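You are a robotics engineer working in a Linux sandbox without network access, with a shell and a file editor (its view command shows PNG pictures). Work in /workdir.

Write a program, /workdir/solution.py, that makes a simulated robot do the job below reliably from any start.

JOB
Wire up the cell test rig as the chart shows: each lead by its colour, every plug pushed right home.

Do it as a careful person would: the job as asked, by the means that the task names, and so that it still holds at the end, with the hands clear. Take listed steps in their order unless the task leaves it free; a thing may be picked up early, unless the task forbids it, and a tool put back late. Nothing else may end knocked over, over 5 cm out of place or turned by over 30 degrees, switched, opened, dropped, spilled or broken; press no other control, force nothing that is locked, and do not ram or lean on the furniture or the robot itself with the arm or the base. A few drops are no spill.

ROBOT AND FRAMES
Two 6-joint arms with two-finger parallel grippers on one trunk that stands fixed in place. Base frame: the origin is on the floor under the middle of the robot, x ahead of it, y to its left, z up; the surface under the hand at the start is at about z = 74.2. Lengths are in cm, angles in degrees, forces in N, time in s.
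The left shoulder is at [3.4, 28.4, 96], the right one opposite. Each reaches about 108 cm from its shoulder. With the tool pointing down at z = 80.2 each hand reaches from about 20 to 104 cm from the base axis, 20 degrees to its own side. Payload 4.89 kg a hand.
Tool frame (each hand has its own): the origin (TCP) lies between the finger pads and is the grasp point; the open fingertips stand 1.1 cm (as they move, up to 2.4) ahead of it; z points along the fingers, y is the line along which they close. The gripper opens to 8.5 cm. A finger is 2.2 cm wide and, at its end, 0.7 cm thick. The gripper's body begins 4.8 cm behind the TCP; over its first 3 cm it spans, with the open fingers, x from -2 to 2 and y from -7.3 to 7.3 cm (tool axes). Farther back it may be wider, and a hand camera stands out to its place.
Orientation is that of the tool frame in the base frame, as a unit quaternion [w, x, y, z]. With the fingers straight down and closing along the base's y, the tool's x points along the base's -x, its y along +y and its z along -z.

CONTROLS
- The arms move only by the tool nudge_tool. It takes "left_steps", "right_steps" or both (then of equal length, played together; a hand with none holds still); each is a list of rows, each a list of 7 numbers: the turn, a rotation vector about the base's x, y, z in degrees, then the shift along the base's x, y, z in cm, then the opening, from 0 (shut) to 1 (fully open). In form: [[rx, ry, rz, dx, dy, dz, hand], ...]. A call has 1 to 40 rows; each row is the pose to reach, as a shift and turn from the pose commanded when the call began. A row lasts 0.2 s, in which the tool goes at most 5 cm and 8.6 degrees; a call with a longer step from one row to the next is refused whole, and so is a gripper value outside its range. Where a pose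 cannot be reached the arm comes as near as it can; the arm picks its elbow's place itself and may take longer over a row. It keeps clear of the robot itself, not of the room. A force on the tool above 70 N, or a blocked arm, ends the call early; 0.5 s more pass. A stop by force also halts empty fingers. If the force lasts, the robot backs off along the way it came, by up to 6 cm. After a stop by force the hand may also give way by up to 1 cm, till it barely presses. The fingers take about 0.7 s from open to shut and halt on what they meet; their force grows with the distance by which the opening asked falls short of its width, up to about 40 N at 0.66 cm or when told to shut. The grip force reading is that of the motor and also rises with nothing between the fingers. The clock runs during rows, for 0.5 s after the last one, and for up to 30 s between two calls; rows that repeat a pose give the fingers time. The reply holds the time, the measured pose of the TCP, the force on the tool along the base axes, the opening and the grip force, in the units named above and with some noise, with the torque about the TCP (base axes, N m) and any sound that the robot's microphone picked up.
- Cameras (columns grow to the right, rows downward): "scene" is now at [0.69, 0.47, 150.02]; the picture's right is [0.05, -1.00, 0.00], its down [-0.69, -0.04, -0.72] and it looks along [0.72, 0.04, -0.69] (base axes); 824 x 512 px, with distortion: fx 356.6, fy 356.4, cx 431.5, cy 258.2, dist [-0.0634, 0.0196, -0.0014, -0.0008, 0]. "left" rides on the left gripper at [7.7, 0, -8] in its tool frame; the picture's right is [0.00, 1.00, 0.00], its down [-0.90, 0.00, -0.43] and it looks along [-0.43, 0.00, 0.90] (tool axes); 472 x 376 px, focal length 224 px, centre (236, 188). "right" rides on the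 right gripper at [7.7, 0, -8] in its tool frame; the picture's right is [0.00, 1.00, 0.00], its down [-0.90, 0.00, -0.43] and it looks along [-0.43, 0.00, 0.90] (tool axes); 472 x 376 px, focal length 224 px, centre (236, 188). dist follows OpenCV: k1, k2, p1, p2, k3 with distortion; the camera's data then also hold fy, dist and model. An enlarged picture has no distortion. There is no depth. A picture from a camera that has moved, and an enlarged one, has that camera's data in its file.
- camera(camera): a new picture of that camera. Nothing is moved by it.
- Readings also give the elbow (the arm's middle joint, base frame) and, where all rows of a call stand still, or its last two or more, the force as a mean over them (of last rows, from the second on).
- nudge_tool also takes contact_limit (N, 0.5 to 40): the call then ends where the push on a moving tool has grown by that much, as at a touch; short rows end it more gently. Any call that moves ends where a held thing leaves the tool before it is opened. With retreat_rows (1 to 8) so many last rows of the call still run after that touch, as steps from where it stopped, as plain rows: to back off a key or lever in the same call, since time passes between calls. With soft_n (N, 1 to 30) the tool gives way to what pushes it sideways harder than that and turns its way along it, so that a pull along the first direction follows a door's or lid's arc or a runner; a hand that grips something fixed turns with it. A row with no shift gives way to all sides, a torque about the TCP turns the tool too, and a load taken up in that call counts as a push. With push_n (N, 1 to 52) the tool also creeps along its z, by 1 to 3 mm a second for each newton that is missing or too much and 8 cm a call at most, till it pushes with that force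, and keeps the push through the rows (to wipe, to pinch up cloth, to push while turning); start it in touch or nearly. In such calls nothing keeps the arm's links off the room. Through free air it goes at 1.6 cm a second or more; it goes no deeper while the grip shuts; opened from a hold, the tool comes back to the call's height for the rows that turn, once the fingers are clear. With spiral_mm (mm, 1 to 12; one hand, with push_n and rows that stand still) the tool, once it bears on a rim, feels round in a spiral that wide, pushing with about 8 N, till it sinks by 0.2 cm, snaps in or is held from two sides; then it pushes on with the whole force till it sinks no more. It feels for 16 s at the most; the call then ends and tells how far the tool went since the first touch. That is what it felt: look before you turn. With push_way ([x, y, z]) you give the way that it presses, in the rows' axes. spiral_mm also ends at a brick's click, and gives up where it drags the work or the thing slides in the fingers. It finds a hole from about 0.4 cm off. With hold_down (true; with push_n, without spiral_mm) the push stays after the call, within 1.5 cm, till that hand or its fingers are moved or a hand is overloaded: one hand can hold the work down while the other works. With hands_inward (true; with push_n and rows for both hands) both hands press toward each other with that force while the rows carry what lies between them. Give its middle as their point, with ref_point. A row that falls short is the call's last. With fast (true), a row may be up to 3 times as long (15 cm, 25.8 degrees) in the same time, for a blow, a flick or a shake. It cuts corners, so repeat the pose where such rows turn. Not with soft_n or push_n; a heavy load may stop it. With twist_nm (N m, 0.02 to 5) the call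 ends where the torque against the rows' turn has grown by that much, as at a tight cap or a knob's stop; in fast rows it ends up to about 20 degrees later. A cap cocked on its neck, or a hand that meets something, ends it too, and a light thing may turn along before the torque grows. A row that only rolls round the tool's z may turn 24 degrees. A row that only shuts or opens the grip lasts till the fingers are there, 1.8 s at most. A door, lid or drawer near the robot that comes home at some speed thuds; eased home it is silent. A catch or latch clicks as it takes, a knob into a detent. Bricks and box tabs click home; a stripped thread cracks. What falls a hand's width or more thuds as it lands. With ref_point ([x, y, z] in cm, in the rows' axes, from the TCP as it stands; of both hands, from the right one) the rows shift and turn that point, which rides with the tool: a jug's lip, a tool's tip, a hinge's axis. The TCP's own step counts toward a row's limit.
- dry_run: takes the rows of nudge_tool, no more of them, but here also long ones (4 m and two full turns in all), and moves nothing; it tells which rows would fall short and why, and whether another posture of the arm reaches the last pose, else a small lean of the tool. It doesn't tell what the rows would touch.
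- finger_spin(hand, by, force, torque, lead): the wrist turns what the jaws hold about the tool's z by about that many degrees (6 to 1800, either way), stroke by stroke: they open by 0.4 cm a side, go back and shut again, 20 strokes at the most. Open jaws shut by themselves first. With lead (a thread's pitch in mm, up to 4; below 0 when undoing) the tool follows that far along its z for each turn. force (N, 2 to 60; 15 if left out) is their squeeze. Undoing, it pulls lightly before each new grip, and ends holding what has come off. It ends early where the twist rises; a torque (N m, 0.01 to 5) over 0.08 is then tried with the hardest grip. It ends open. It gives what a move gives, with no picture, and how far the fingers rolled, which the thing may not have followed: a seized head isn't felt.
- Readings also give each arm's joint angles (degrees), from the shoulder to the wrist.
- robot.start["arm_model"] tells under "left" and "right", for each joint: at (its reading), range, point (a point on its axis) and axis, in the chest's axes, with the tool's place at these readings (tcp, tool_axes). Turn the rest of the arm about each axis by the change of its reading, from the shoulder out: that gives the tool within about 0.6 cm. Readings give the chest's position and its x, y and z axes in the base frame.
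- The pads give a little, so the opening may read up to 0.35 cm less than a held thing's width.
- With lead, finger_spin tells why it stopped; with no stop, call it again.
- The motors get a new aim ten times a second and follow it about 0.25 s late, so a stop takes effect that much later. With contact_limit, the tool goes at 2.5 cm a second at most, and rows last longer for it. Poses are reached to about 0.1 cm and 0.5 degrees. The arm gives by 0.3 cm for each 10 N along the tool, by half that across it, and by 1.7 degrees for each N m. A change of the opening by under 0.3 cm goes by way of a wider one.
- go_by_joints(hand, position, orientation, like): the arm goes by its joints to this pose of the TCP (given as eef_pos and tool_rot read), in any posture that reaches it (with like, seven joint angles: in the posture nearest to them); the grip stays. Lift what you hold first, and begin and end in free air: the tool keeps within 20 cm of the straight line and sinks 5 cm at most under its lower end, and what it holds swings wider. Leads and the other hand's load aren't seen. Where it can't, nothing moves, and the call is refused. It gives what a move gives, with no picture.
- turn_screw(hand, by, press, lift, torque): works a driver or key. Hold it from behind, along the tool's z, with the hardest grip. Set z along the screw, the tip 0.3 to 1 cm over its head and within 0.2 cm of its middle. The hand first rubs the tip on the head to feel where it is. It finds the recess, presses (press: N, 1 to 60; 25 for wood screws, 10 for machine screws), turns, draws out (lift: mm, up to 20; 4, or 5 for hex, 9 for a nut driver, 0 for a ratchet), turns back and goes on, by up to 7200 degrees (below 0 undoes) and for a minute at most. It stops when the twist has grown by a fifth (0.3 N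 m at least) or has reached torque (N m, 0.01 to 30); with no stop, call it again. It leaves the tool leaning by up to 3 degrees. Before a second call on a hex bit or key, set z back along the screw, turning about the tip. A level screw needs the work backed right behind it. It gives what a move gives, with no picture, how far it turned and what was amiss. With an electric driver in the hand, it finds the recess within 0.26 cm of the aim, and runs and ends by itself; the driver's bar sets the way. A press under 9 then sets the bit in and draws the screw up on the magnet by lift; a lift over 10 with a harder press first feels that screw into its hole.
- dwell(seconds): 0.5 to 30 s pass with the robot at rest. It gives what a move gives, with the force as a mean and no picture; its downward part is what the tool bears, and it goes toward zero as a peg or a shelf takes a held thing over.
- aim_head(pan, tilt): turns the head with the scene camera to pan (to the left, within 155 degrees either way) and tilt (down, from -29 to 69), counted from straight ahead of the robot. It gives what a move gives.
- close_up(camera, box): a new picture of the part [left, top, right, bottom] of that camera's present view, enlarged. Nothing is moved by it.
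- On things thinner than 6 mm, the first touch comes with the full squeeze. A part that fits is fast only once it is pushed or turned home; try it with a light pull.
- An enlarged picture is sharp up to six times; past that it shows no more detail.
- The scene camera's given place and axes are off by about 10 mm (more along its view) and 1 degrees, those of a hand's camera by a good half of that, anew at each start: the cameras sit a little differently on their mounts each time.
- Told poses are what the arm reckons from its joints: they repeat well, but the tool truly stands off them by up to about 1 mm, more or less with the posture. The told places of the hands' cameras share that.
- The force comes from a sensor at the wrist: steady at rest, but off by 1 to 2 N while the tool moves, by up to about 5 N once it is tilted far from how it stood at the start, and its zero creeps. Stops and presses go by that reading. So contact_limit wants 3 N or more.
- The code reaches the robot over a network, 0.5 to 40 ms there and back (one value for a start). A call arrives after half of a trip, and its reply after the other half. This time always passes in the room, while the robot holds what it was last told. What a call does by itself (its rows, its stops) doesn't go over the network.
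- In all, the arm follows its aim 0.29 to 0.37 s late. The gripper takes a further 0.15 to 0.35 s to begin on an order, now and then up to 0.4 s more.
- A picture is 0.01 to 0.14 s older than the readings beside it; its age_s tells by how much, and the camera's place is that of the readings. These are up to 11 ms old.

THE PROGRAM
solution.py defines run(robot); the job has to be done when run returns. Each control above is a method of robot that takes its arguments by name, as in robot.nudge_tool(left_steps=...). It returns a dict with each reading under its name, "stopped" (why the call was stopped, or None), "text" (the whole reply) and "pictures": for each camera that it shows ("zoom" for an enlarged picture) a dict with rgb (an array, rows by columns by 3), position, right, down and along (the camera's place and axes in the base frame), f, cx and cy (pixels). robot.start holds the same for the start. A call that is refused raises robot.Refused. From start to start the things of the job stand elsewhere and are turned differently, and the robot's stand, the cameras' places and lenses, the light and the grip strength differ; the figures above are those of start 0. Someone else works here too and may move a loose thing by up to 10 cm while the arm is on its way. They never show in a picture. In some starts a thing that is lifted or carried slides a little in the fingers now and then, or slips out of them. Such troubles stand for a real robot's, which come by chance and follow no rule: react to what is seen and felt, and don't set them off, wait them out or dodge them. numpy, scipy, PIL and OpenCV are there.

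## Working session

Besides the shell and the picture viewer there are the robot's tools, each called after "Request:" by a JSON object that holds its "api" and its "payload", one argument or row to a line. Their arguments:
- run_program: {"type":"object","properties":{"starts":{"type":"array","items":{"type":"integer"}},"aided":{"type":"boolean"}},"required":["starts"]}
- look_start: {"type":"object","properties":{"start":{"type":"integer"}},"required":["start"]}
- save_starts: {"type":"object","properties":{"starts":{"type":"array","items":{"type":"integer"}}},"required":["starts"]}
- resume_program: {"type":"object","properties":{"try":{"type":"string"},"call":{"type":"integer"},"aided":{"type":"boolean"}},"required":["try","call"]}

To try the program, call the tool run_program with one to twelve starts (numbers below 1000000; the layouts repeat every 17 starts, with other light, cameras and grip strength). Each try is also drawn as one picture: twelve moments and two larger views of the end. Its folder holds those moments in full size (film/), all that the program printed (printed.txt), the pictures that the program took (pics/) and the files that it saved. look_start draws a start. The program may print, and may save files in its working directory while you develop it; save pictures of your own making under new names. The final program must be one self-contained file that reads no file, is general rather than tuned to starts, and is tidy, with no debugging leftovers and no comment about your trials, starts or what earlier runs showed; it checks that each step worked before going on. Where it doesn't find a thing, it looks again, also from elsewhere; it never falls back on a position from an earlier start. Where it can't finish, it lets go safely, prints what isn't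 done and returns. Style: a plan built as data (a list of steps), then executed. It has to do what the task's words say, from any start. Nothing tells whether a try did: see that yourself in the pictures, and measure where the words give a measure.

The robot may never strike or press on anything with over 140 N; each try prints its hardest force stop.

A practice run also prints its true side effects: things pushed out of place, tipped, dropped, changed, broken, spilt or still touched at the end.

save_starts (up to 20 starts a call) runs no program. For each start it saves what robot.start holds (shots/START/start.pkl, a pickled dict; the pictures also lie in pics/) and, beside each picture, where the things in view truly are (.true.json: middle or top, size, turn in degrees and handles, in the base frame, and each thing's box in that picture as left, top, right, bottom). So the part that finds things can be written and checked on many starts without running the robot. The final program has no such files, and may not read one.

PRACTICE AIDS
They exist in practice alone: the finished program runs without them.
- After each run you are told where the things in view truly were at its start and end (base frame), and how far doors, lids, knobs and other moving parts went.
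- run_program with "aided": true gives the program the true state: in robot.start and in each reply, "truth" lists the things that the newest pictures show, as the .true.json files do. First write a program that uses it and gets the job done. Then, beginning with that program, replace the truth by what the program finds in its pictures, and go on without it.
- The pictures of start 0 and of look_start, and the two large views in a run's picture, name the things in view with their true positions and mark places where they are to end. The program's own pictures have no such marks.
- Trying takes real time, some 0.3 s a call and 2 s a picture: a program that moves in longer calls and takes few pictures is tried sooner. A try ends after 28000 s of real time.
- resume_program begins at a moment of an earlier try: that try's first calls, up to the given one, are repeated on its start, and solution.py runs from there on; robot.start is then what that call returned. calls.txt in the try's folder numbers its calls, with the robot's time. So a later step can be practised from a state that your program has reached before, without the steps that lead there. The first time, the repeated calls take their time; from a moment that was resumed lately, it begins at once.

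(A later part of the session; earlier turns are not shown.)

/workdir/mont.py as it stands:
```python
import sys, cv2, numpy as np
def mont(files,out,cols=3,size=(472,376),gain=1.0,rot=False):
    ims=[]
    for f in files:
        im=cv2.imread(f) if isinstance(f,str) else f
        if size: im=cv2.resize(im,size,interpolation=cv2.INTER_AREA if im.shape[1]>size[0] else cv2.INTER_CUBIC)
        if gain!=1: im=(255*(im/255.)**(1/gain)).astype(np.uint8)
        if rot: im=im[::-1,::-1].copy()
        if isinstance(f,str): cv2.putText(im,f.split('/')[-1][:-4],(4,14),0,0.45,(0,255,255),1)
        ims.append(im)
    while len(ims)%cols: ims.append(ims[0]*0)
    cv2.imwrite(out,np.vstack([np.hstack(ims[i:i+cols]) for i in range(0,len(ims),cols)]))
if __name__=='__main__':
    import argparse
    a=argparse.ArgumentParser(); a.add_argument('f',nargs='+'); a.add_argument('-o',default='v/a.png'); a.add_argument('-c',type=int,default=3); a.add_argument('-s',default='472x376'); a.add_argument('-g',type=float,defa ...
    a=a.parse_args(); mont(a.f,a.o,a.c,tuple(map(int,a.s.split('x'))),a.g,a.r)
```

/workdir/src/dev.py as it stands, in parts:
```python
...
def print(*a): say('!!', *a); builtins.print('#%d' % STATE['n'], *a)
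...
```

Request:
{"api": "run_program", "payload": {
  "starts": [1003,1004,1005,1006,1007,1008,1009,1010,1011]
}}

```text
start 1003: the program ran to its end; ended at 688 s after 400 calls; force stops 0; side effects: none; picture: runs/017_start1003/film.png
truly, at the start (base frame, cm): yellow lead middle [66.1, 29.8, 74.5]; yellow plug middle [76.2, 35.2, 74.8], turned -81.0 degrees; yellow plug middle [77.4, 27.7, 74.8], turned -81.0 degrees; green lead middle [60.3, 20.2, 74.6]; green plug middle [71.1, 24.1, 74.8], turned -90.0 degrees; green plug middle [71.1, 16.5, 74.8], turned -90.0 degrees; black lead middle [66.0, 10.7, 74.4]; black plug middle [78.6, 20.1, 74.8], turned -90.0 degrees; black plug middle [78.6, 1.3, 74.8], turned -90.0 degrees; red lead middle [65.5, -5.0, 74.5]; red plug middle [77.0, -5.6, 74.8], turned -112.0 degrees; red plug middle [74.1, -12.7, 74.8], turned -112.0 degrees; blue lead middle [67.9, -31.7, 74.5]; blue plug middle [78.8, -28.2, 74.8], turned -91.0 degrees; blue plug middle [78.6, -35.8, 74.8], turned -91.0 degrees
truly, at the end (base frame, cm): yellow lead middle [72.1, -12.6, 76.5]; yellow plug middle [82.6, -9.0, 78.7], turned -90.0 degrees; yellow plug middle [82.6, -16.0, 78.7], turned -90.0 degrees; green lead middle [72.1, 17.6, 76.6]; green plug middle [82.7, 21.0, 78.7], turned -90.0 degrees; green plug middle [82.6, 14.0, 78.7], turned -90.0 degrees; black lead middle [71.2, -6.9, 76.2]; black plug middle [82.7, 6.0, 78.7], turned -90.0 degrees; black plug middle [82.6, -20.0, 78.7], turned -90.0 degrees; red lead middle [72.2, -0.9, 76.5]; red plug middle [82.7, 2.0, 78.7], turned -90.0 degrees; red plug middle [82.6, -5.0, 78.7], turned -90.0 degrees; blue lead middle [72.4, 17.5, 76.9]; blue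 plug middle [82.7, 25.0, 78.7], turned -90.0 degrees; blue plug middle [82.7, 10.0, 78.7], turned -90.0 degrees
All ten plugs are home.

start 1004: the program ran to its end; ended at 666 s after 394 calls; force stops 0; side effects: none; picture: runs/017_start1004/film.png
truly, at the start (base frame, cm): yellow lead middle [60.8, 36.0, 74.5]; yellow plug middle [72.0, 33.8, 74.8], turned -121.0 degrees; yellow plug middle [68.1, 27.2, 74.8], turned -121.0 degrees; green lead middle [65.9, 16.8, 74.6]; green plug middle [76.1, 21.8, 74.8], turned -82.0 degrees; green plug middle [77.2, 14.4, 74.8], turned -86.0 degrees; black lead middle [61.9, 6.2, 74.4]; black plug middle [77.4, 9.2, 74.8], turned -115.0 degrees; black plug middle [69.1, -7.7, 74.8], turned -116.0 degrees; red lead middle [61.9, -16.5, 74.5]; red plug middle [72.5, -12.2, 74.8], turned -88.0 degrees; red plug middle [72.8, -19.8, 74.8], turned -88.0 degrees; blue lead middle [66.3, -27.7, 74.5]; blue plug middle [77.7, -29.1, 74.8], turned -117.0 degrees; blue plug middle [74.3, -35.9, 74.8], turned -117.0 degrees
truly, at the end (base frame, cm): yellow lead middle [72.1, -12.5, 76.6]; yellow plug middle [82.6, -9.0, 78.7], turned -90.0 degrees; yellow plug middle [82.6, -16.0, 78.7], turned -90.0 degrees; green lead middle [72.1, 17.2, 76.5]; green plug middle [82.6, 21.0, 78.6], turned -91.0 degrees; green plug middle [82.6, 14.0, 78.7], turned -90.0 degrees; black lead middle [71.2, -7.0, 76.0]; black plug middle [82.6, 6.0, 78.7], turned -90.0 degrees; black plug middle [82.6, -20.0, 78.7], turned -90.0 degrees; red lead middle [72.0, -1.2, 76.9]; red plug middle [82.6, 2.0, 78.7], turned -90.0 degrees; red plug middle [82.6, -5.0, 78.7], turned -89.0 degrees; blue lead middle [72.4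, 17.5, 76.9]; blue plug middle [82.6, 25.0, 78.7], turned -90.0 degrees; blue plug middle [82.6, 10.0, 78.7], turned -90.0 degrees
All ten plugs are home.

start 1005: the program ran to its end; ended at 768 s after 448 calls; force stops 0; side effects: none; picture: runs/017_start1005/film.png
truly, at the start (base frame, cm): yellow lead middle [59.1, 24.4, 74.5]; yellow plug middle [70.5, 25.7, 74.8], turned -103.0 degrees; yellow plug middle [68.8, 18.3, 74.8], turned -103.0 degrees; green lead middle [59.6, 11.1, 74.5]; green plug middle [70.7, 14.2, 74.8], turned -94.0 degrees; green plug middle [70.2, 6.6, 74.8], turned -94.0 degrees; black lead middle [52.9, -8.9, 74.4]; black plug middle [65.2, 0.9, 74.8], turned -88.0 degrees; black plug middle [65.8, -17.9, 74.8], turned -88.0 degrees; red lead middle [59.0, -23.6, 74.5]; red plug middle [70.4, -23.6, 74.8], turned -109.0 degrees; red plug middle [67.9, -30.8, 74.8], turned -109.0 degrees; blue lead middle [62.1, -48.8, 74.4]; blue plug middle [69.3, -39.8, 74.8], turned -58.0 degrees; blue plug middle [73.3, -46.3, 74.8], turned -58.0 degrees; pencil middle [93.3, -58.9, 82.9], turned -29.0 degrees
truly, at the end (base frame, cm): yellow lead middle [67.1, -22.5, 76.6]; yellow plug middle [77.6, -19.0, 78.7], turned -90.0 degrees; yellow plug middle [77.6, -26.0, 78.7], turned -90.0 degrees; green lead middle [67.1, 7.3, 76.6]; green plug middle [77.6, 11.0, 78.7], turned -89.0 degrees; green plug middle [77.6, 4.0, 78.7], turned -90.0 degrees; black lead middle [66.2, -17.0, 76.2]; black plug middle [77.6, -4.0, 78.7], turned -90.0 degrees; black plug middle [77.6, -30.0, 78.7], turned -90.0 degrees; red lead middle [67.1, -11.4, 76.5]; red plug middle [77.6, -8.0, 78.7], turned -90.0 degrees; red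 plug middle [77.7, -15.0, 78.7], turned -90.0 degrees; blue lead middle [67.4, 7.5, 76.9]; blue plug middle [77.6, 15.0, 78.7], turned -90.0 degrees; blue plug middle [77.6, 0.0, 78.7], turned -90.0 degrees
plug, yellow lead: it slipped out of the fingers
bring, blue lead: it slipped out of the fingers
plug, blue lead: it slipped out of the fingers
All ten plugs are home.

start 1006: the program ran to its end; ended at 752 s after 457 calls; force stops 0; side effects: none; picture: runs/017_start1006/film.png
truly, at the start (base frame, cm): yellow lead middle [61.3, 20.1, 74.4]; yellow plug middle [72.6, 22.0, 74.8], turned -100.0 degrees; yellow plug middle [71.3, 14.5, 74.8], turned -100.0 degrees; green lead middle [61.8, 7.6, 74.5]; green plug middle [73.4, 10.2, 74.8], turned -96.0 degrees; green plug middle [71.7, 2.4, 74.9], turned -96.0 degrees; black lead middle [69.7, -2.6, 74.4]; black plug middle [82.0, 7.2, 74.8], turned -89.0 degrees; black plug middle [82.5, -11.6, 74.8], turned -88.0 degrees; red lead middle [59.9, -13.6, 74.4]; red plug middle [70.5, -9.4, 74.9], turned -88.0 degrees; red plug middle [70.8, -17.0, 74.8], turned -88.0 degrees; blue lead middle [64.3, -26.0, 74.5]; blue plug middle [75.4, -23.4, 74.8], turned -96.0 degrees; blue plug middle [74.6, -31.0, 74.8], turned -96.0 degrees
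truly, at the end (base frame, cm): yellow lead middle [77.1, -17.7, 76.6]; yellow plug middle [87.6, -14.0, 78.7], turned -90.0 degrees; yellow plug middle [87.6, -21.0, 78.7], turned -90.0 degrees; green lead middle [78.0, 13.1, 76.7]; green plug middle [87.7, 9.0, 78.7], turned -90.0 degrees; green plug middle [87.6, 16.0, 78.7], turned -90.0 degrees; black lead middle [76.1, -11.0, 76.0]; black plug middle [87.7, 1.0, 78.7], turned -90.0 degrees; black plug middle [87.6, -25.0, 78.7], turned -90.0 degrees; red lead middle [77.2, -6.5, 76.6]; red plug middle [87.6, -3.0, 78.7], turned -90.0 degrees; red plug middle [87.6, -10.0, 78.7], turned -90.0 degrees; blue lead middle [77.5, 12.7, 77.1]; blue plug middle [87.6, 5.0, 78.7], turned 90.0 degrees; blue plug middle [87.7, 20.0, 78.7], turned 90.0 degrees
plug, yellow lead: another lead lies too close to the plug
plug, green lead: another lead lies too close to the plug
All ten plugs are home.

start 1007: the program ran to its end; ended at 782 s after 444 calls; force stops 0; side effects: none; picture: runs/017_start1007/film.png
truly, at the start (base frame, cm): yellow lead middle [82.4, 35.3, 74.5]; yellow plug middle [92.4, 40.9, 74.8], turned -80.0 degrees; yellow plug middle [93.7, 33.4, 74.8], turned -80.0 degrees; green lead middle [73.1, 15.6, 74.5]; green plug middle [82.3, 22.2, 74.8], turned -72.0 degrees; green plug middle [84.6, 15.0, 74.8], turned -72.0 degrees; black lead middle [66.8, -2.0, 74.5]; black plug middle [74.9, 11.4, 74.8], turned -68.0 degrees; black plug middle [81.9, -6.1, 74.8], turned -68.0 degrees; red lead middle [71.7, -15.0, 74.6]; red plug middle [82.6, -11.9, 74.8], turned -92.0 degrees; red plug middle [82.3, -19.4, 74.8], turned -93.0 degrees; blue lead middle [68.6, -33.4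, 74.5]; blue plug middle [78.5, -27.7, 74.8], turned -80.0 degrees; blue plug middle [79.9, -35.2, 74.8], turned -80.0 degrees
truly, at the end (base frame, cm): yellow lead middle [77.5, -11.1, 76.8]; yellow plug middle [87.6, -16.0, 78.7], turned -95.0 degrees; yellow plug middle [87.6, -9.0, 78.7], turned 90.0 degrees; green lead middle [77.1, 17.8, 76.6]; green plug middle [87.7, 21.0, 78.7], turned -90.0 degrees; green plug middle [87.6, 14.0, 78.7], turned -90.0 degrees; black lead middle [76.0, -7.1, 76.3]; black plug middle [87.6, 6.0, 78.7], turned -90.0 degrees; black plug middle [87.6, -20.0, 78.7], turned -90.0 degrees; red lead middle [77.1, -1.6, 76.5]; red plug middle [87.6, 2.0, 78.7], turned -90.0 degrees; red plug middle [87.6, -5.0, 78.7], turned -90.0 degrees; blue lead middle [77.4, 17.5, 76.9]; blue plug middle [87.7, 25.0, 78.7], turned -90.0 degrees; blue plug middle [87.6, 10.0, 78.7], turned -90.0 degrees
plug, black lead: no hand can get at the plug
plug, black lead: another lead lies too close to the plug
All ten plugs are home.

start 1008: the program ran to its end; ended at 652 s after 417 calls; force stops 0; side effects: none; picture: runs/017_start1008/film.png
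truly, at the start (base frame, cm): yellow lead middle [61.3, 23.3, 74.5]; yellow plug middle [72.7, 24.7, 74.8], turned -102.0 degrees; yellow plug middle [71.1, 17.3, 74.8], turned -102.0 degrees; green lead middle [59.9, 11.6, 74.5]; green plug middle [71.3, 12.7, 74.8], turned -104.0 degrees; green plug middle [69.5, 5.3, 74.8], turned -104.0 degrees; black lead middle [53.2, -5.4, 74.5]; black plug middle [67.8, 0.6, 74.8], turned -105.0 degrees; black plug middle [63.0, -17.6, 74.8], turned -105.0 degrees; red lead middle [60.2, -15.0, 74.5]; red plug middle [71.7, -15.3, 74.8], turned -111.0 degrees; red plug middle [69.0, -22.4, 74.8], turned -111.0 degrees; blue lead middle [50.8, -38.7, 74.4]; blue plug middle [61.2, -33.7, 74.8], turned -84.0 degrees; blue plug middle [62.0, -41.3, 74.8], turned -84.0 degrees
truly, at the end (base frame, cm): yellow lead middle [67.1, -22.5, 76.6]; yellow plug middle [77.6, -19.0, 78.7], turned -90.0 degrees; yellow plug middle [77.6, -26.0, 78.7], turned -90.0 degrees; green lead middle [67.1, 7.3, 76.6]; green plug middle [77.6, 11.0, 78.7], turned -90.0 degrees; green plug middle [77.6, 4.0, 78.7], turned -90.0 degrees; black lead middle [66.2, -17.3, 76.2]; black plug middle [77.6, -4.0, 78.7], turned -90.0 degrees; black plug middle [77.6, -30.0, 78.7], turned -90.0 degrees; red lead middle [67.1, -11.0, 76.5]; red plug middle [77.6, -8.0, 78.7], turned -90.0 degrees; red plug middle [77.6, -15.0, 78.7], turned -91.0 degrees; blue lead middle [67.4, 7.6, 77.1]; blue plug middle [77.6, 15.0, 78.7], turned -90.0 degrees; blue plug middle [77.6, 0.0, 78.7], turned -90.0 degrees
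plug, red lead: it slipped out of the fingers
All ten plugs are home.

start 1009: the program ran to its end; ended at 681 s after 393 calls; force stops 0; side effects: none; picture: runs/017_start1009/film.png
truly, at the start (base frame, cm): yellow lead middle [58.5, 27.8, 74.4]; yellow plug middle [67.8, 34.5, 74.8], turned -74.0 degrees; yellow plug middle [69.9, 27.2, 74.8], turned -74.0 degrees; green lead middle [58.5, 17.2, 74.5]; green plug middle [69.1, 21.8, 74.8], turned -86.0 degrees; green plug middle [69.5, 14.0, 74.8], turned -86.0 degrees; black lead middle [66.4, 6.6, 74.4]; black plug middle [79.3, 15.7, 74.8], turned -92.0 degrees; black plug middle [78.7, -3.1, 74.8], turned -92.0 degrees; red lead middle [67.2, -12.3, 74.5]; red plug middle [77.9, -8.0, 74.8], turned -87.0 degrees; red plug middle [78.2, -15.6, 74.8], turned -87.0 degrees; blue lead middle [68.3, -28.9, 74.5]; blue plug middle [79.7, -28.1, 74.8], turned -106.0 degrees; blue plug middle [77.7, -35.4, 74.8], turned -106.0 degrees
truly, at the end (base frame, cm): yellow lead middle [72.1, -12.5, 76.7]; yellow plug middle [82.6, -9.0, 78.7], turned -90.0 degrees; yellow plug middle [82.6, -16.0, 78.7], turned -90.0 degrees; green lead middle [72.1, 17.7, 76.5]; green plug middle [82.7, 21.0, 78.7], turned -90.0 degrees; green plug middle [82.6, 14.0, 78.7], turned -89.0 degrees; black lead middle [71.2, -7.0, 76.2]; black plug middle [82.7, 6.0, 78.7], turned -90.0 degrees; black plug middle [82.6, -20.0, 78.7], turned -90.0 degrees; red lead middle [72.1, -1.1, 76.5]; red plug middle [82.6, 2.0, 78.7], turned -90.0 degrees; red plug middle [82.6, -5.0, 78.7], turned -90.0 degrees; blue lead middle [72.4, 17.6, 76.9]; blue plug middle [82.7, 25.0, 78.7], turned -90.0 degrees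; blue plug middle [82.7, 10.0, 78.7], turned -90.0 degrees
All ten plugs are home.

start 1010: the program ran to its end; ended at 690 s after 422 calls; force stops 0; side effects: none; picture: runs/017_start1010/film.png
truly, at the start (base frame, cm): yellow lead middle [53.4, 22.1, 74.5]; yellow plug middle [63.7, 27.0, 74.8], turned -84.0 degrees; yellow plug middle [64.5, 19.5, 74.8], turned -84.0 degrees; green lead middle [51.7, 1.9, 74.5]; green plug middle [62.8, 5.0, 74.8], turned -94.0 degrees; green plug middle [62.3, -2.6, 74.8], turned -94.0 degrees; black lead middle [56.3, -9.2, 74.5]; black plug middle [68.2, 1.0, 74.8], turned -86.0 degrees; black plug middle [69.5, -17.7, 74.8], turned -86.0 degrees; red lead middle [48.1, -23.7, 74.4]; red plug middle [56.2, -15.6, 74.8], turned -64.0 degrees; red plug middle [59.5, -22.5, 74.8], turned -65.0 degrees; blue lead middle [58.5, -33.8, 74.5]; blue plug middle [69.9, -35.2, 74.8], turned -116.0 degrees; blue plug middle [66.5, -42.0, 74.8], turned -116.0 degrees
truly, at the end (base frame, cm): yellow lead middle [62.1, -22.5, 76.5]; yellow plug middle [72.6, -19.0, 78.7], turned -90.0 degrees; yellow plug middle [72.6, -26.0, 78.7], turned -90.0 degrees; green lead middle [62.1, 7.4, 76.5]; green plug middle [72.7, 11.0, 78.7], turned -90.0 degrees; green plug middle [72.6, 4.0, 78.6], turned -90.0 degrees; black lead middle [61.2, -16.8, 76.2]; black plug middle [72.6, -4.0, 78.7], turned -90.0 degrees; black plug middle [72.6, -30.0, 78.7], turned -90.0 degrees; red lead middle [62.1, -11.2, 76.5]; red plug middle [72.6, -8.0, 78.7], turned -90.0 degrees; red plug middle [72.6, -15.0, 78.7], turned -90.0 degrees; blue lead middle [62.6, 6.8, 77.1]; blue plug middle [72.6, 0.0, 78.7], turned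 90.0 degrees; blue plug middle [72.6, 15.0, 78.7], turned 177.0 degrees
plug, black lead: no hand can get at the plug
All ten plugs are home.

start 1011: the program ran to its end; ended at 657 s after 391 calls; force stops 0; side effects: none; picture: runs/017_start1011/film.png
truly, at the start (base frame, cm): yellow lead middle [58.3, 40.2, 74.4]; yellow plug middle [69.6, 38.6, 74.8], turned -117.0 degrees; yellow plug middle [66.1, 31.8, 74.8], turned -117.0 degrees; green lead middle [57.1, 14.8, 74.5]; green plug middle [64.7, 23.4, 74.8], turned -61.0 degrees; green plug middle [68.4, 16.7, 74.8], turned -61.0 degrees; black lead middle [58.9, -7.1, 74.4]; black plug middle [71.0, 2.9, 74.8], turned -87.0 degrees; black plug middle [71.9, -15.8, 74.8], turned -87.0 degrees; red lead middle [51.3, -7.9, 74.6]; red plug middle [62.4, -4.9, 74.8], turned -95.0 degrees; red plug middle [61.8, -12.7, 74.8], turned -94.0 degrees; blue lead middle [69.9, -35.9, 74.4]; blue plug middle [80.7, -31.9, 74.8], turned -89.0 degrees; blue plug middle [80.8, -39.5, 74.6], turned -89.0 degrees
truly, at the end (base frame, cm): yellow lead middle [67.1, -12.6, 76.5]; yellow plug middle [77.6, -9.0, 78.6], turned -90.0 degrees; yellow plug middle [77.6, -16.0, 78.7], turned -90.0 degrees; green lead middle [67.1, 17.3, 76.5]; green plug middle [77.6, 21.0, 78.7], turned -90.0 degrees; green plug middle [77.7, 14.0, 78.7], turned -90.0 degrees; black lead middle [66.0, -6.3, 76.1]; black plug middle [77.7, 6.0, 78.7], turned -90.0 degrees; black plug middle [77.6, -20.0, 78.7], turned -90.0 degrees; red lead middle [67.2, -2.0, 76.6]; red plug middle [77.6, 2.0, 78.7], turned -90.0 degrees; red plug middle [77.6, -5.0, 78.7], turned -90.0 degrees; blue lead middle [67.4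, 17.3, 76.9]; blue plug middle [77.6, 25.0, 78.7], turned -90.0 degrees; blue plug middle [77.7, 10.0, 78.7], turned -90.0 degrees
All ten plugs are home.
```

```bash
cd /workdir; python3 -c "
import cv2; im=cv2.imread('runs/017_start1007/film.png'); print(im.shape); h=im.shape[0]; cv2.imwrite('/tmp/a.png', im[int(h*.58):])"
```

```text
(1000, 1280, 3)
```

View /tmp/a.png

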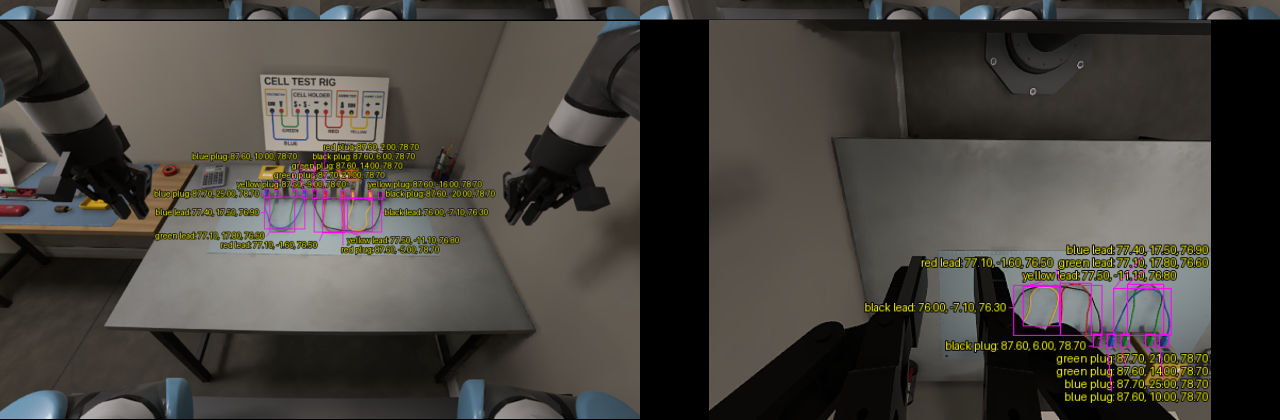

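Request:
{"api": "run_program", "payload": {
  "starts": [1012,1013,1014,1015,1016,1017,1018,1019]
}}

```text
start 1012: the program ran to its end; ended at 704 s after 423 calls; force stops 0; side effects: none; picture: runs/018_start1012/film.png
truly, at the start (base frame, cm): yellow lead middle [75.4, 43.7, 74.4]; yellow plug middle [86.6, 41.3, 74.8], turned -122.0 degrees; yellow plug middle [82.6, 34.8, 74.8], turned -122.0 degrees; green lead middle [60.0, 22.2, 74.5]; green plug middle [71.4, 23.4, 74.8], turned -103.0 degrees; green plug middle [69.7, 16.0, 74.8], turned -103.0 degrees; black lead middle [64.1, 6.4, 74.4]; black plug middle [77.9, 13.7, 74.8], turned -99.0 degrees; black plug middle [75.0, -4.8, 74.8], turned -99.0 degrees; red lead middle [62.7, -17.3, 74.5]; red plug middle [72.7, -11.5, 74.8], turned -79.0 degrees; red plug middle [74.1, -19.0, 74.8], turned -79.0 degrees; blue lead middle [62.1, -34.4, 74.5]; blue plug middle [68.4, -24.8, 74.8], turned -53.0 degrees; blue plug middle [73.0, -30.9, 74.8], turned -53.0 degrees
truly, at the end (base frame, cm): yellow lead middle [72.1, -12.5, 76.5]; yellow plug middle [82.6, -9.0, 78.7], turned -90.0 degrees; yellow plug middle [82.6, -16.0, 78.7], turned -90.0 degrees; green lead middle [72.1, 17.4, 76.6]; green plug middle [82.6, 21.0, 78.7], turned -90.0 degrees; green plug middle [82.7, 14.0, 78.7], turned -90.0 degrees; black lead middle [71.3, -7.0, 75.9]; black plug middle [82.7, 6.0, 78.7], turned -90.0 degrees; black plug middle [82.6, -20.0, 78.7], turned -90.0 degrees; red lead middle [72.4, 0.0, 77.3]; red plug middle [82.6, 2.0, 78.7], turned -90.0 degrees; red plug middle [82.6, -5.0, 78.7], turned -90.0 degrees; blue lead middle [72.4, 17.4, 76.9]; blue plug middle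 [82.6, 25.0, 78.7], turned -90.0 degrees; blue plug middle [82.6, 10.0, 78.7], turned -90.0 degrees
plug, red lead: another lead lies too close to the plug
All ten plugs are home.

start 1013: the program ran to its end; ended at 705 s after 432 calls; force stops 0; side effects: none; picture: runs/018_start1013/film.png
truly, at the start (base frame, cm): yellow lead middle [75.7, 33.5, 74.5]; yellow plug middle [85.6, 39.3, 74.8], turned -79.0 degrees; yellow plug middle [87.1, 31.9, 74.8], turned -79.0 degrees; green lead middle [67.5, 12.0, 74.6]; green plug middle [78.5, 15.0, 74.8], turned -94.0 degrees; green plug middle [78.0, 7.5, 74.8], turned -94.0 degrees; black lead middle [64.3, 1.6, 74.4]; black plug middle [76.3, 11.5, 74.8], turned -87.0 degrees; black plug middle [77.4, -7.3, 74.8], turned -87.0 degrees; red lead middle [56.6, -17.7, 74.5]; red plug middle [65.8, -10.8, 74.8], turned -73.0 degrees; red plug middle [68.1, -18.2, 74.9], turned -71.0 degrees; blue lead middle [67.4, -19.0, 74.5]; blue plug middle [78.8, -17.7, 74.8], turned -103.0 degrees; blue plug middle [77.1, -25.1, 74.8], turned -103.0 degrees
truly, at the end (base frame, cm): yellow lead middle [72.5, -11.2, 76.7]; yellow plug middle [82.6, -16.0, 78.7], turned 87.0 degrees; yellow plug middle [82.6, -9.0, 78.7], turned 90.0 degrees; green lead middle [72.1, 17.4, 76.5]; green plug middle [82.6, 21.0, 78.7], turned -90.0 degrees; green plug middle [82.7, 14.0, 78.7], turned -90.0 degrees; black lead middle [71.1, -6.9, 76.1]; black plug middle [82.6, 6.0, 78.7], turned -90.0 degrees; black plug middle [82.6, -20.0, 78.7], turned -90.0 degrees; red lead middle [72.1, -1.3, 76.4]; red plug middle [82.6, 2.0, 78.7], turned -90.0 degrees; red plug middle [82.6, -5.0, 78.7], turned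 -90.0 degrees; blue lead middle [74.4, 16.0, 77.8]; blue plug middle [82.7, 25.0, 78.7], turned -90.0 degrees; blue plug middle [82.7, 10.0, 78.7], turned 90.0 degrees
plug, blue lead: another lead lies too close to the plug
All ten plugs are home.

start 1014: the program ran to its end; ended at 669 s after 402 calls; force stops 0; side effects: none; picture: runs/018_start1014/film.png
truly, at the start (base frame, cm): yellow lead middle [63.0, 39.3, 74.4]; yellow plug middle [74.7, 39.7, 74.8], turned -100.0 degrees; yellow plug middle [72.4, 33.7, 74.8], turned -104.0 degrees; green lead middle [67.2, 26.2, 74.5]; green plug middle [78.8, 25.9, 74.8], turned -105.0 degrees; green plug middle [75.8, 18.8, 74.8], turned -112.0 degrees; black lead middle [62.4, 4.5, 74.4]; black plug middle [76.9, 10.5, 74.8], turned -104.0 degrees; black plug middle [72.3, -7.7, 74.8], turned -104.0 degrees; red lead middle [64.4, -13.7, 74.5]; red plug middle [75.8, -12.9, 74.8], turned -105.0 degrees; red plug middle [73.8, -20.2, 74.8], turned -105.0 degrees; blue lead middle [73.6, -33.1, 74.5]; blue plug middle [84.9, -31.2, 74.8], turned -100.0 degrees; blue plug middle [83.6, -38.8, 74.8], turned -100.0 degrees
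truly, at the end (base frame, cm): yellow lead middle [72.1, -12.6, 76.5]; yellow plug middle [82.6, -9.0, 78.6], turned -90.0 degrees; yellow plug middle [82.6, -16.0, 78.7], turned -90.0 degrees; green lead middle [72.1, 17.3, 76.5]; green plug middle [82.6, 21.0, 78.7], turned -90.0 degrees; green plug middle [82.7, 14.0, 78.7], turned -90.0 degrees; black lead middle [71.2, -7.1, 76.2]; black plug middle [82.7, 6.0, 78.7], turned -90.0 degrees; black plug middle [82.6, -20.0, 78.7], turned -90.0 degrees; red lead middle [72.1, -1.5, 76.6]; red plug middle [82.7, 2.0, 78.7], turned -90.0 degrees; red plug middle [82.6, -5.0, 78.7], turned -90.0 degrees; blue lead middle [72.9, 16.9, 77.0]; blue plug middle [82.6, 10.0, 78.7], turned 90.0 degrees; blue plug middle [82.7, 25.0, 78.7], turned -90.0 degrees
All ten plugs are home.

start 1015: the program ran to its end; ended at 780 s after 450 calls; force stops 0; side effects: none; picture: runs/018_start1015/film.png
truly, at the start (base frame, cm): yellow lead middle [83.4, 36.2, 74.5]; yellow plug middle [94.2, 40.1, 74.8], turned -90.0 degrees; yellow plug middle [94.3, 32.5, 74.8], turned -90.0 degrees; green lead middle [64.2, 11.2, 74.4]; green plug middle [75.1, 14.9, 74.8], turned -91.0 degrees; green plug middle [75.0, 7.2, 74.8], turned -91.0 degrees; black lead middle [66.1, 7.6, 74.5]; black plug middle [82.8, 11.0, 74.8], turned -120.0 degrees; black plug middle [73.4, -5.3, 74.8], turned -120.0 degrees; red lead middle [68.5, -12.3, 74.5]; red plug middle [79.9, -11.4, 74.8], turned -105.0 degrees; red plug middle [78.0, -18.7, 74.8], turned -105.0 degrees; blue lead middle [70.5, -34.9, 74.5]; blue plug middle [79.7, -28.0, 74.8], turned -72.0 degrees; blue plug middle [82.0, -35.2, 74.8], turned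 -72.0 degrees
truly, at the end (base frame, cm): yellow lead middle [77.5, -11.2, 76.6]; yellow plug middle [87.6, -16.0, 78.7], turned 64.0 degrees; yellow plug middle [87.6, -9.0, 78.6], turned 90.0 degrees; green lead middle [77.1, 17.5, 76.6]; green plug middle [87.6, 21.0, 78.7], turned -90.0 degrees; green plug middle [87.7, 14.0, 78.7], turned -90.0 degrees; black lead middle [76.1, -8.4, 76.2]; black plug middle [87.6, 6.0, 78.7], turned -90.0 degrees; black plug middle [87.6, -20.0, 78.7], turned -90.0 degrees; red lead middle [77.1, -1.3, 76.5]; red plug middle [87.6, 2.0, 78.7], turned -90.0 degrees; red plug middle [87.6, -5.0, 78.7], turned -90.0 degrees; blue lead middle [77.4, 17.4, 76.9]; blue plug middle [87.6, 25.0, 78.7], turned -90.0 degrees; blue plug middle [87.7, 10.0, 78.7], turned -90.0 degrees
plug, black lead: another lead lies too close to the plug
All ten plugs are home.

start 1016: the program ran to its end; ended at 737 s after 435 calls; force stops 0; side effects: none; picture: runs/018_start1016/film.png
truly, at the start (base frame, cm): yellow lead middle [68.6, 23.3, 74.5]; yellow plug middle [77.1, 30.9, 74.8], turned -68.0 degrees; yellow plug middle [80.0, 23.9, 74.8], turned -68.0 degrees; green lead middle [62.5, 17.6, 74.6]; green plug middle [73.9, 16.4, 74.8], turned -115.0 degrees; green plug middle [70.6, 9.5, 74.8], turned -115.0 degrees; black lead middle [55.1, -2.1, 74.4]; black plug middle [70.3, 1.8, 74.8], turned -113.0 degrees; black plug middle [63.0, -15.6, 74.8], turned -113.0 degrees; red lead middle [58.7, -19.9, 74.5]; red plug middle [69.8, -22.7, 74.8], turned -124.0 degrees; red plug middle [65.6, -29.1, 74.8], turned -124.0 degrees; blue lead middle [65.5, -44.1, 74.5]; blue plug middle [73.7, -36.1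, 74.8], turned -65.0 degrees; blue plug middle [76.9, -42.9, 74.8], turned -65.0 degrees
truly, at the end (base frame, cm): yellow lead middle [67.5, -21.2, 76.6]; yellow plug middle [77.6, -26.0, 78.7], turned 38.0 degrees; yellow plug middle [77.6, -19.0, 78.7], turned 90.0 degrees; green lead middle [67.1, 7.4, 76.5]; green plug middle [77.6, 11.0, 78.7], turned -90.0 degrees; green plug middle [77.6, 4.0, 78.7], turned -90.0 degrees; black lead middle [66.2, -17.1, 76.2]; black plug middle [77.6, -4.0, 78.7], turned -90.0 degrees; black plug middle [77.6, -30.0, 78.7], turned -90.0 degrees; red lead middle [67.1, -11.3, 76.5]; red plug middle [77.6, -8.0, 78.7], turned -90.0 degrees; red plug middle [77.6, -15.0, 78.7], turned -90.0 degrees; blue lead middle [67.4, 7.5, 76.8]; blue plug middle [77.6, 15.0, 78.7], turned -90.0 degrees; blue plug middle [77.6, 0.0, 78.7], turned -90.0 degrees
plug, black lead: another lead lies too close to the plug
All ten plugs are home.

start 1017: the program ran to its end; ended at 695 s after 408 calls; force stops 0; side effects: none; picture: runs/018_start1017/film.png
truly, at the start (base frame, cm): yellow lead middle [77.0, 29.2, 74.5]; yellow plug middle [86.4, 36.3, 74.8], turned -72.0 degrees; yellow plug middle [88.2, 28.8, 74.8], turned -72.0 degrees; green lead middle [69.7, 22.3, 74.6]; green plug middle [81.0, 19.9, 74.8], turned -120.0 degrees; green plug middle [76.8, 13.6, 74.8], turned -122.0 degrees; black lead middle [66.4, -3.9, 74.4]; black plug middle [79.4, 5.0, 74.8], turned -93.0 degrees; black plug middle [78.6, -13.8, 74.8], turned -93.0 degrees; red lead middle [70.1, -22.3, 74.5]; red plug middle [80.9, -18.6, 74.8], turned -91.0 degrees; red plug middle [80.8, -26.2, 74.8], turned -91.0 degrees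; blue lead middle [73.8, -38.7, 74.5]; blue plug middle [84.7, -35.0, 74.8], turned -91.0 degrees; blue plug middle [84.6, -42.7, 74.8], turned -91.0 degrees
truly, at the end (base frame, cm): yellow lead middle [77.3, -16.3, 76.8]; yellow plug middle [87.6, -21.0, 78.7], turned -93.0 degrees; yellow plug middle [87.6, -14.0, 78.7], turned 89.0 degrees; green lead middle [77.1, 12.5, 76.6]; green plug middle [87.6, 16.0, 78.7], turned -90.0 degrees; green plug middle [87.7, 9.0, 78.7], turned -90.0 degrees; black lead middle [76.2, -12.1, 76.2]; black plug middle [87.6, 1.0, 78.7], turned -90.0 degrees; black plug middle [87.6, -25.0, 78.7], turned -90.0 degrees; red lead middle [77.1, -6.4, 76.5]; red plug middle [87.6, -3.0, 78.7], turned -90.0 degrees; red plug middle [87.6, -10.0, 78.7], turned -90.0 degrees; blue lead middle [77.4, 12.5, 76.9]; blue plug middle [87.6, 20.0, 78.7], turned -90.0 degrees; blue plug middle [87.6, 5.0, 78.7], turned -90.0 degrees
All ten plugs are home.

start 1018: the program ran to its end; ended at 647 s after 399 calls; force stops 0; side effects: none; picture: runs/018_start1018/film.png
truly, at the start (base frame, cm): yellow lead middle [66.0, 31.5, 74.4]; yellow plug middle [77.3, 29.9, 74.8], turned -117.0 degrees; yellow plug middle [73.8, 23.2, 74.8], turned -117.0 degrees; green lead middle [60.9, 9.6, 74.5]; green plug middle [71.0, 15.1, 74.8], turned -81.0 degrees; green plug middle [72.2, 7.6, 74.8], turned -81.0 degrees; black lead middle [58.5, -10.9, 74.4]; black plug middle [68.4, 1.2, 74.8], turned -76.0 degrees; black plug middle [72.9, -17.0, 74.8], turned -76.0 degrees; red lead middle [53.7, -26.4, 74.4]; red plug middle [64.0, -21.2, 74.8], turned -82.0 degrees; red plug middle [65.0, -28.7, 74.8], turned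 -82.0 degrees; blue lead middle [54.7, -36.5, 74.5]; blue plug middle [65.5, -32.7, 74.8], turned -90.0 degrees; blue plug middle [65.5, -40.3, 74.8], turned -90.0 degrees
truly, at the end (base frame, cm): yellow lead middle [67.1, -22.6, 76.5]; yellow plug middle [77.6, -19.0, 78.7], turned -90.0 degrees; yellow plug middle [77.6, -26.0, 78.7], turned -90.0 degrees; green lead middle [67.1, 7.4, 76.6]; green plug middle [77.6, 11.0, 78.7], turned -90.0 degrees; green plug middle [77.6, 4.0, 78.7], turned -90.0 degrees; black lead middle [66.2, -17.1, 76.2]; black plug middle [77.6, -4.0, 78.7], turned -90.0 degrees; black plug middle [77.6, -30.0, 78.7], turned -90.0 degrees; red lead middle [67.2, -11.2, 76.4]; red plug middle [77.6, -8.0, 78.7], turned -90.0 degrees; red plug middle [77.6, -15.0, 78.7], turned -90.0 degrees; blue lead middle [67.4, 7.5, 76.9]; blue plug middle [77.6, 15.0, 78.7], turned -90.0 degrees; blue plug middle [77.6, 0.0, 78.7], turned -90.0 degrees
All ten plugs are home.

start 1019: the program ran to its end; ended at 679 s after 397 calls; force stops 0; side effects: none; picture: runs/018_start1019/film.png
truly, at the start (base frame, cm): yellow lead middle [66.3, 28.2, 74.5]; yellow plug middle [73.7, 37.0, 74.8], turned -59.0 degrees; yellow plug middle [77.6, 30.5, 74.8], turned -59.0 degrees; green lead middle [62.8, 17.4, 74.5]; green plug middle [74.1, 19.4, 74.8], turned -99.0 degrees; green plug middle [72.9, 11.9, 74.8], turned -99.0 degrees; black lead middle [55.4, -6.8, 74.4]; black plug middle [65.5, 5.2, 74.8], turned -73.0 degrees; black plug middle [69.9, -13.1, 74.8], turned -80.0 degrees; red lead middle [62.4, -20.0, 74.5]; red plug middle [73.4, -16.8, 74.8], turned -90.0 degrees; red plug middle [73.0, -24.4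, 74.8], turned -94.0 degrees; blue lead middle [66.8, -37.0, 74.5]; blue plug middle [78.0, -34.5, 74.8], turned -97.0 degrees; blue plug middle [77.1, -42.1, 74.8], turned -97.0 degrees
truly, at the end (base frame, cm): yellow lead middle [67.4, -16.2, 76.7]; yellow plug middle [77.6, -21.0, 78.7], turned 80.0 degrees; yellow plug middle [77.6, -14.0, 78.7], turned 90.0 degrees; green lead middle [67.1, 12.4, 76.5]; green plug middle [77.7, 16.0, 78.7], turned -90.0 degrees; green plug middle [77.7, 9.0, 78.7], turned -90.0 degrees; black lead middle [66.2, -12.2, 76.2]; black plug middle [77.6, 1.0, 78.7], turned -90.0 degrees; black plug middle [77.6, -25.0, 78.7], turned -90.0 degrees; red lead middle [67.2, -6.4, 76.5]; red plug middle [77.6, -3.0, 78.7], turned -90.0 degrees; red plug middle [77.6, -10.0, 78.7], turned -90.0 degrees; blue lead middle [67.6, 11.8, 77.1]; blue plug middle [77.6, 5.0, 78.7], turned 90.0 degrees; blue plug middle [77.7, 20.0, 78.7], turned 91.0 degrees
All ten plugs are home.
```

```bash
cd /workdir; cmp solution.py src/keep_017.py && echo same; head -3 runs/018_start1016/calls.txt | cut -c1-160; grep -il "leant" runs/01[78]_*/*.txt; python3 - <<'EOF'
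import glob,os,cv2
from mont import mont
ims=[]
for d in ('018_start1016','017_start1010'):
    f=sorted(glob.glob(f'runs/{d}/pics/*.png'),key=lambda f:int(os.path.basename(f).split('_')[0]))[-10:]
    ims+=[cv2.imread(x) for x in f]
mont(ims,'/tmp/a.png',10,(160,200),1.5,True)
EOF
```

```text
same
1 2.5 s nudge_tool
2 4.8 s nudge_tool
3 6.0 s aim_head
```

View /tmp/a.png

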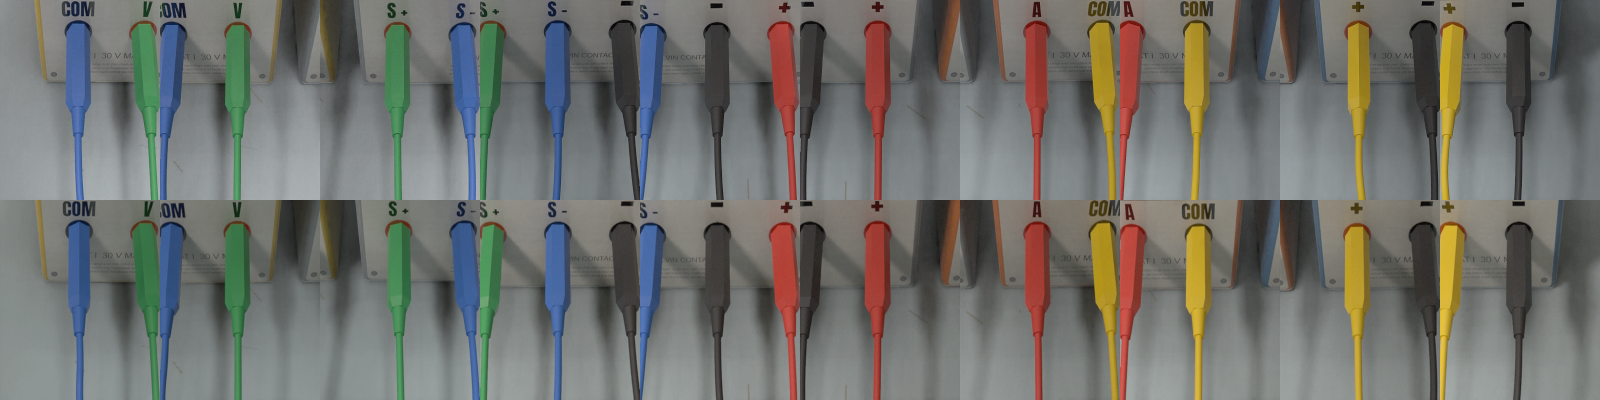

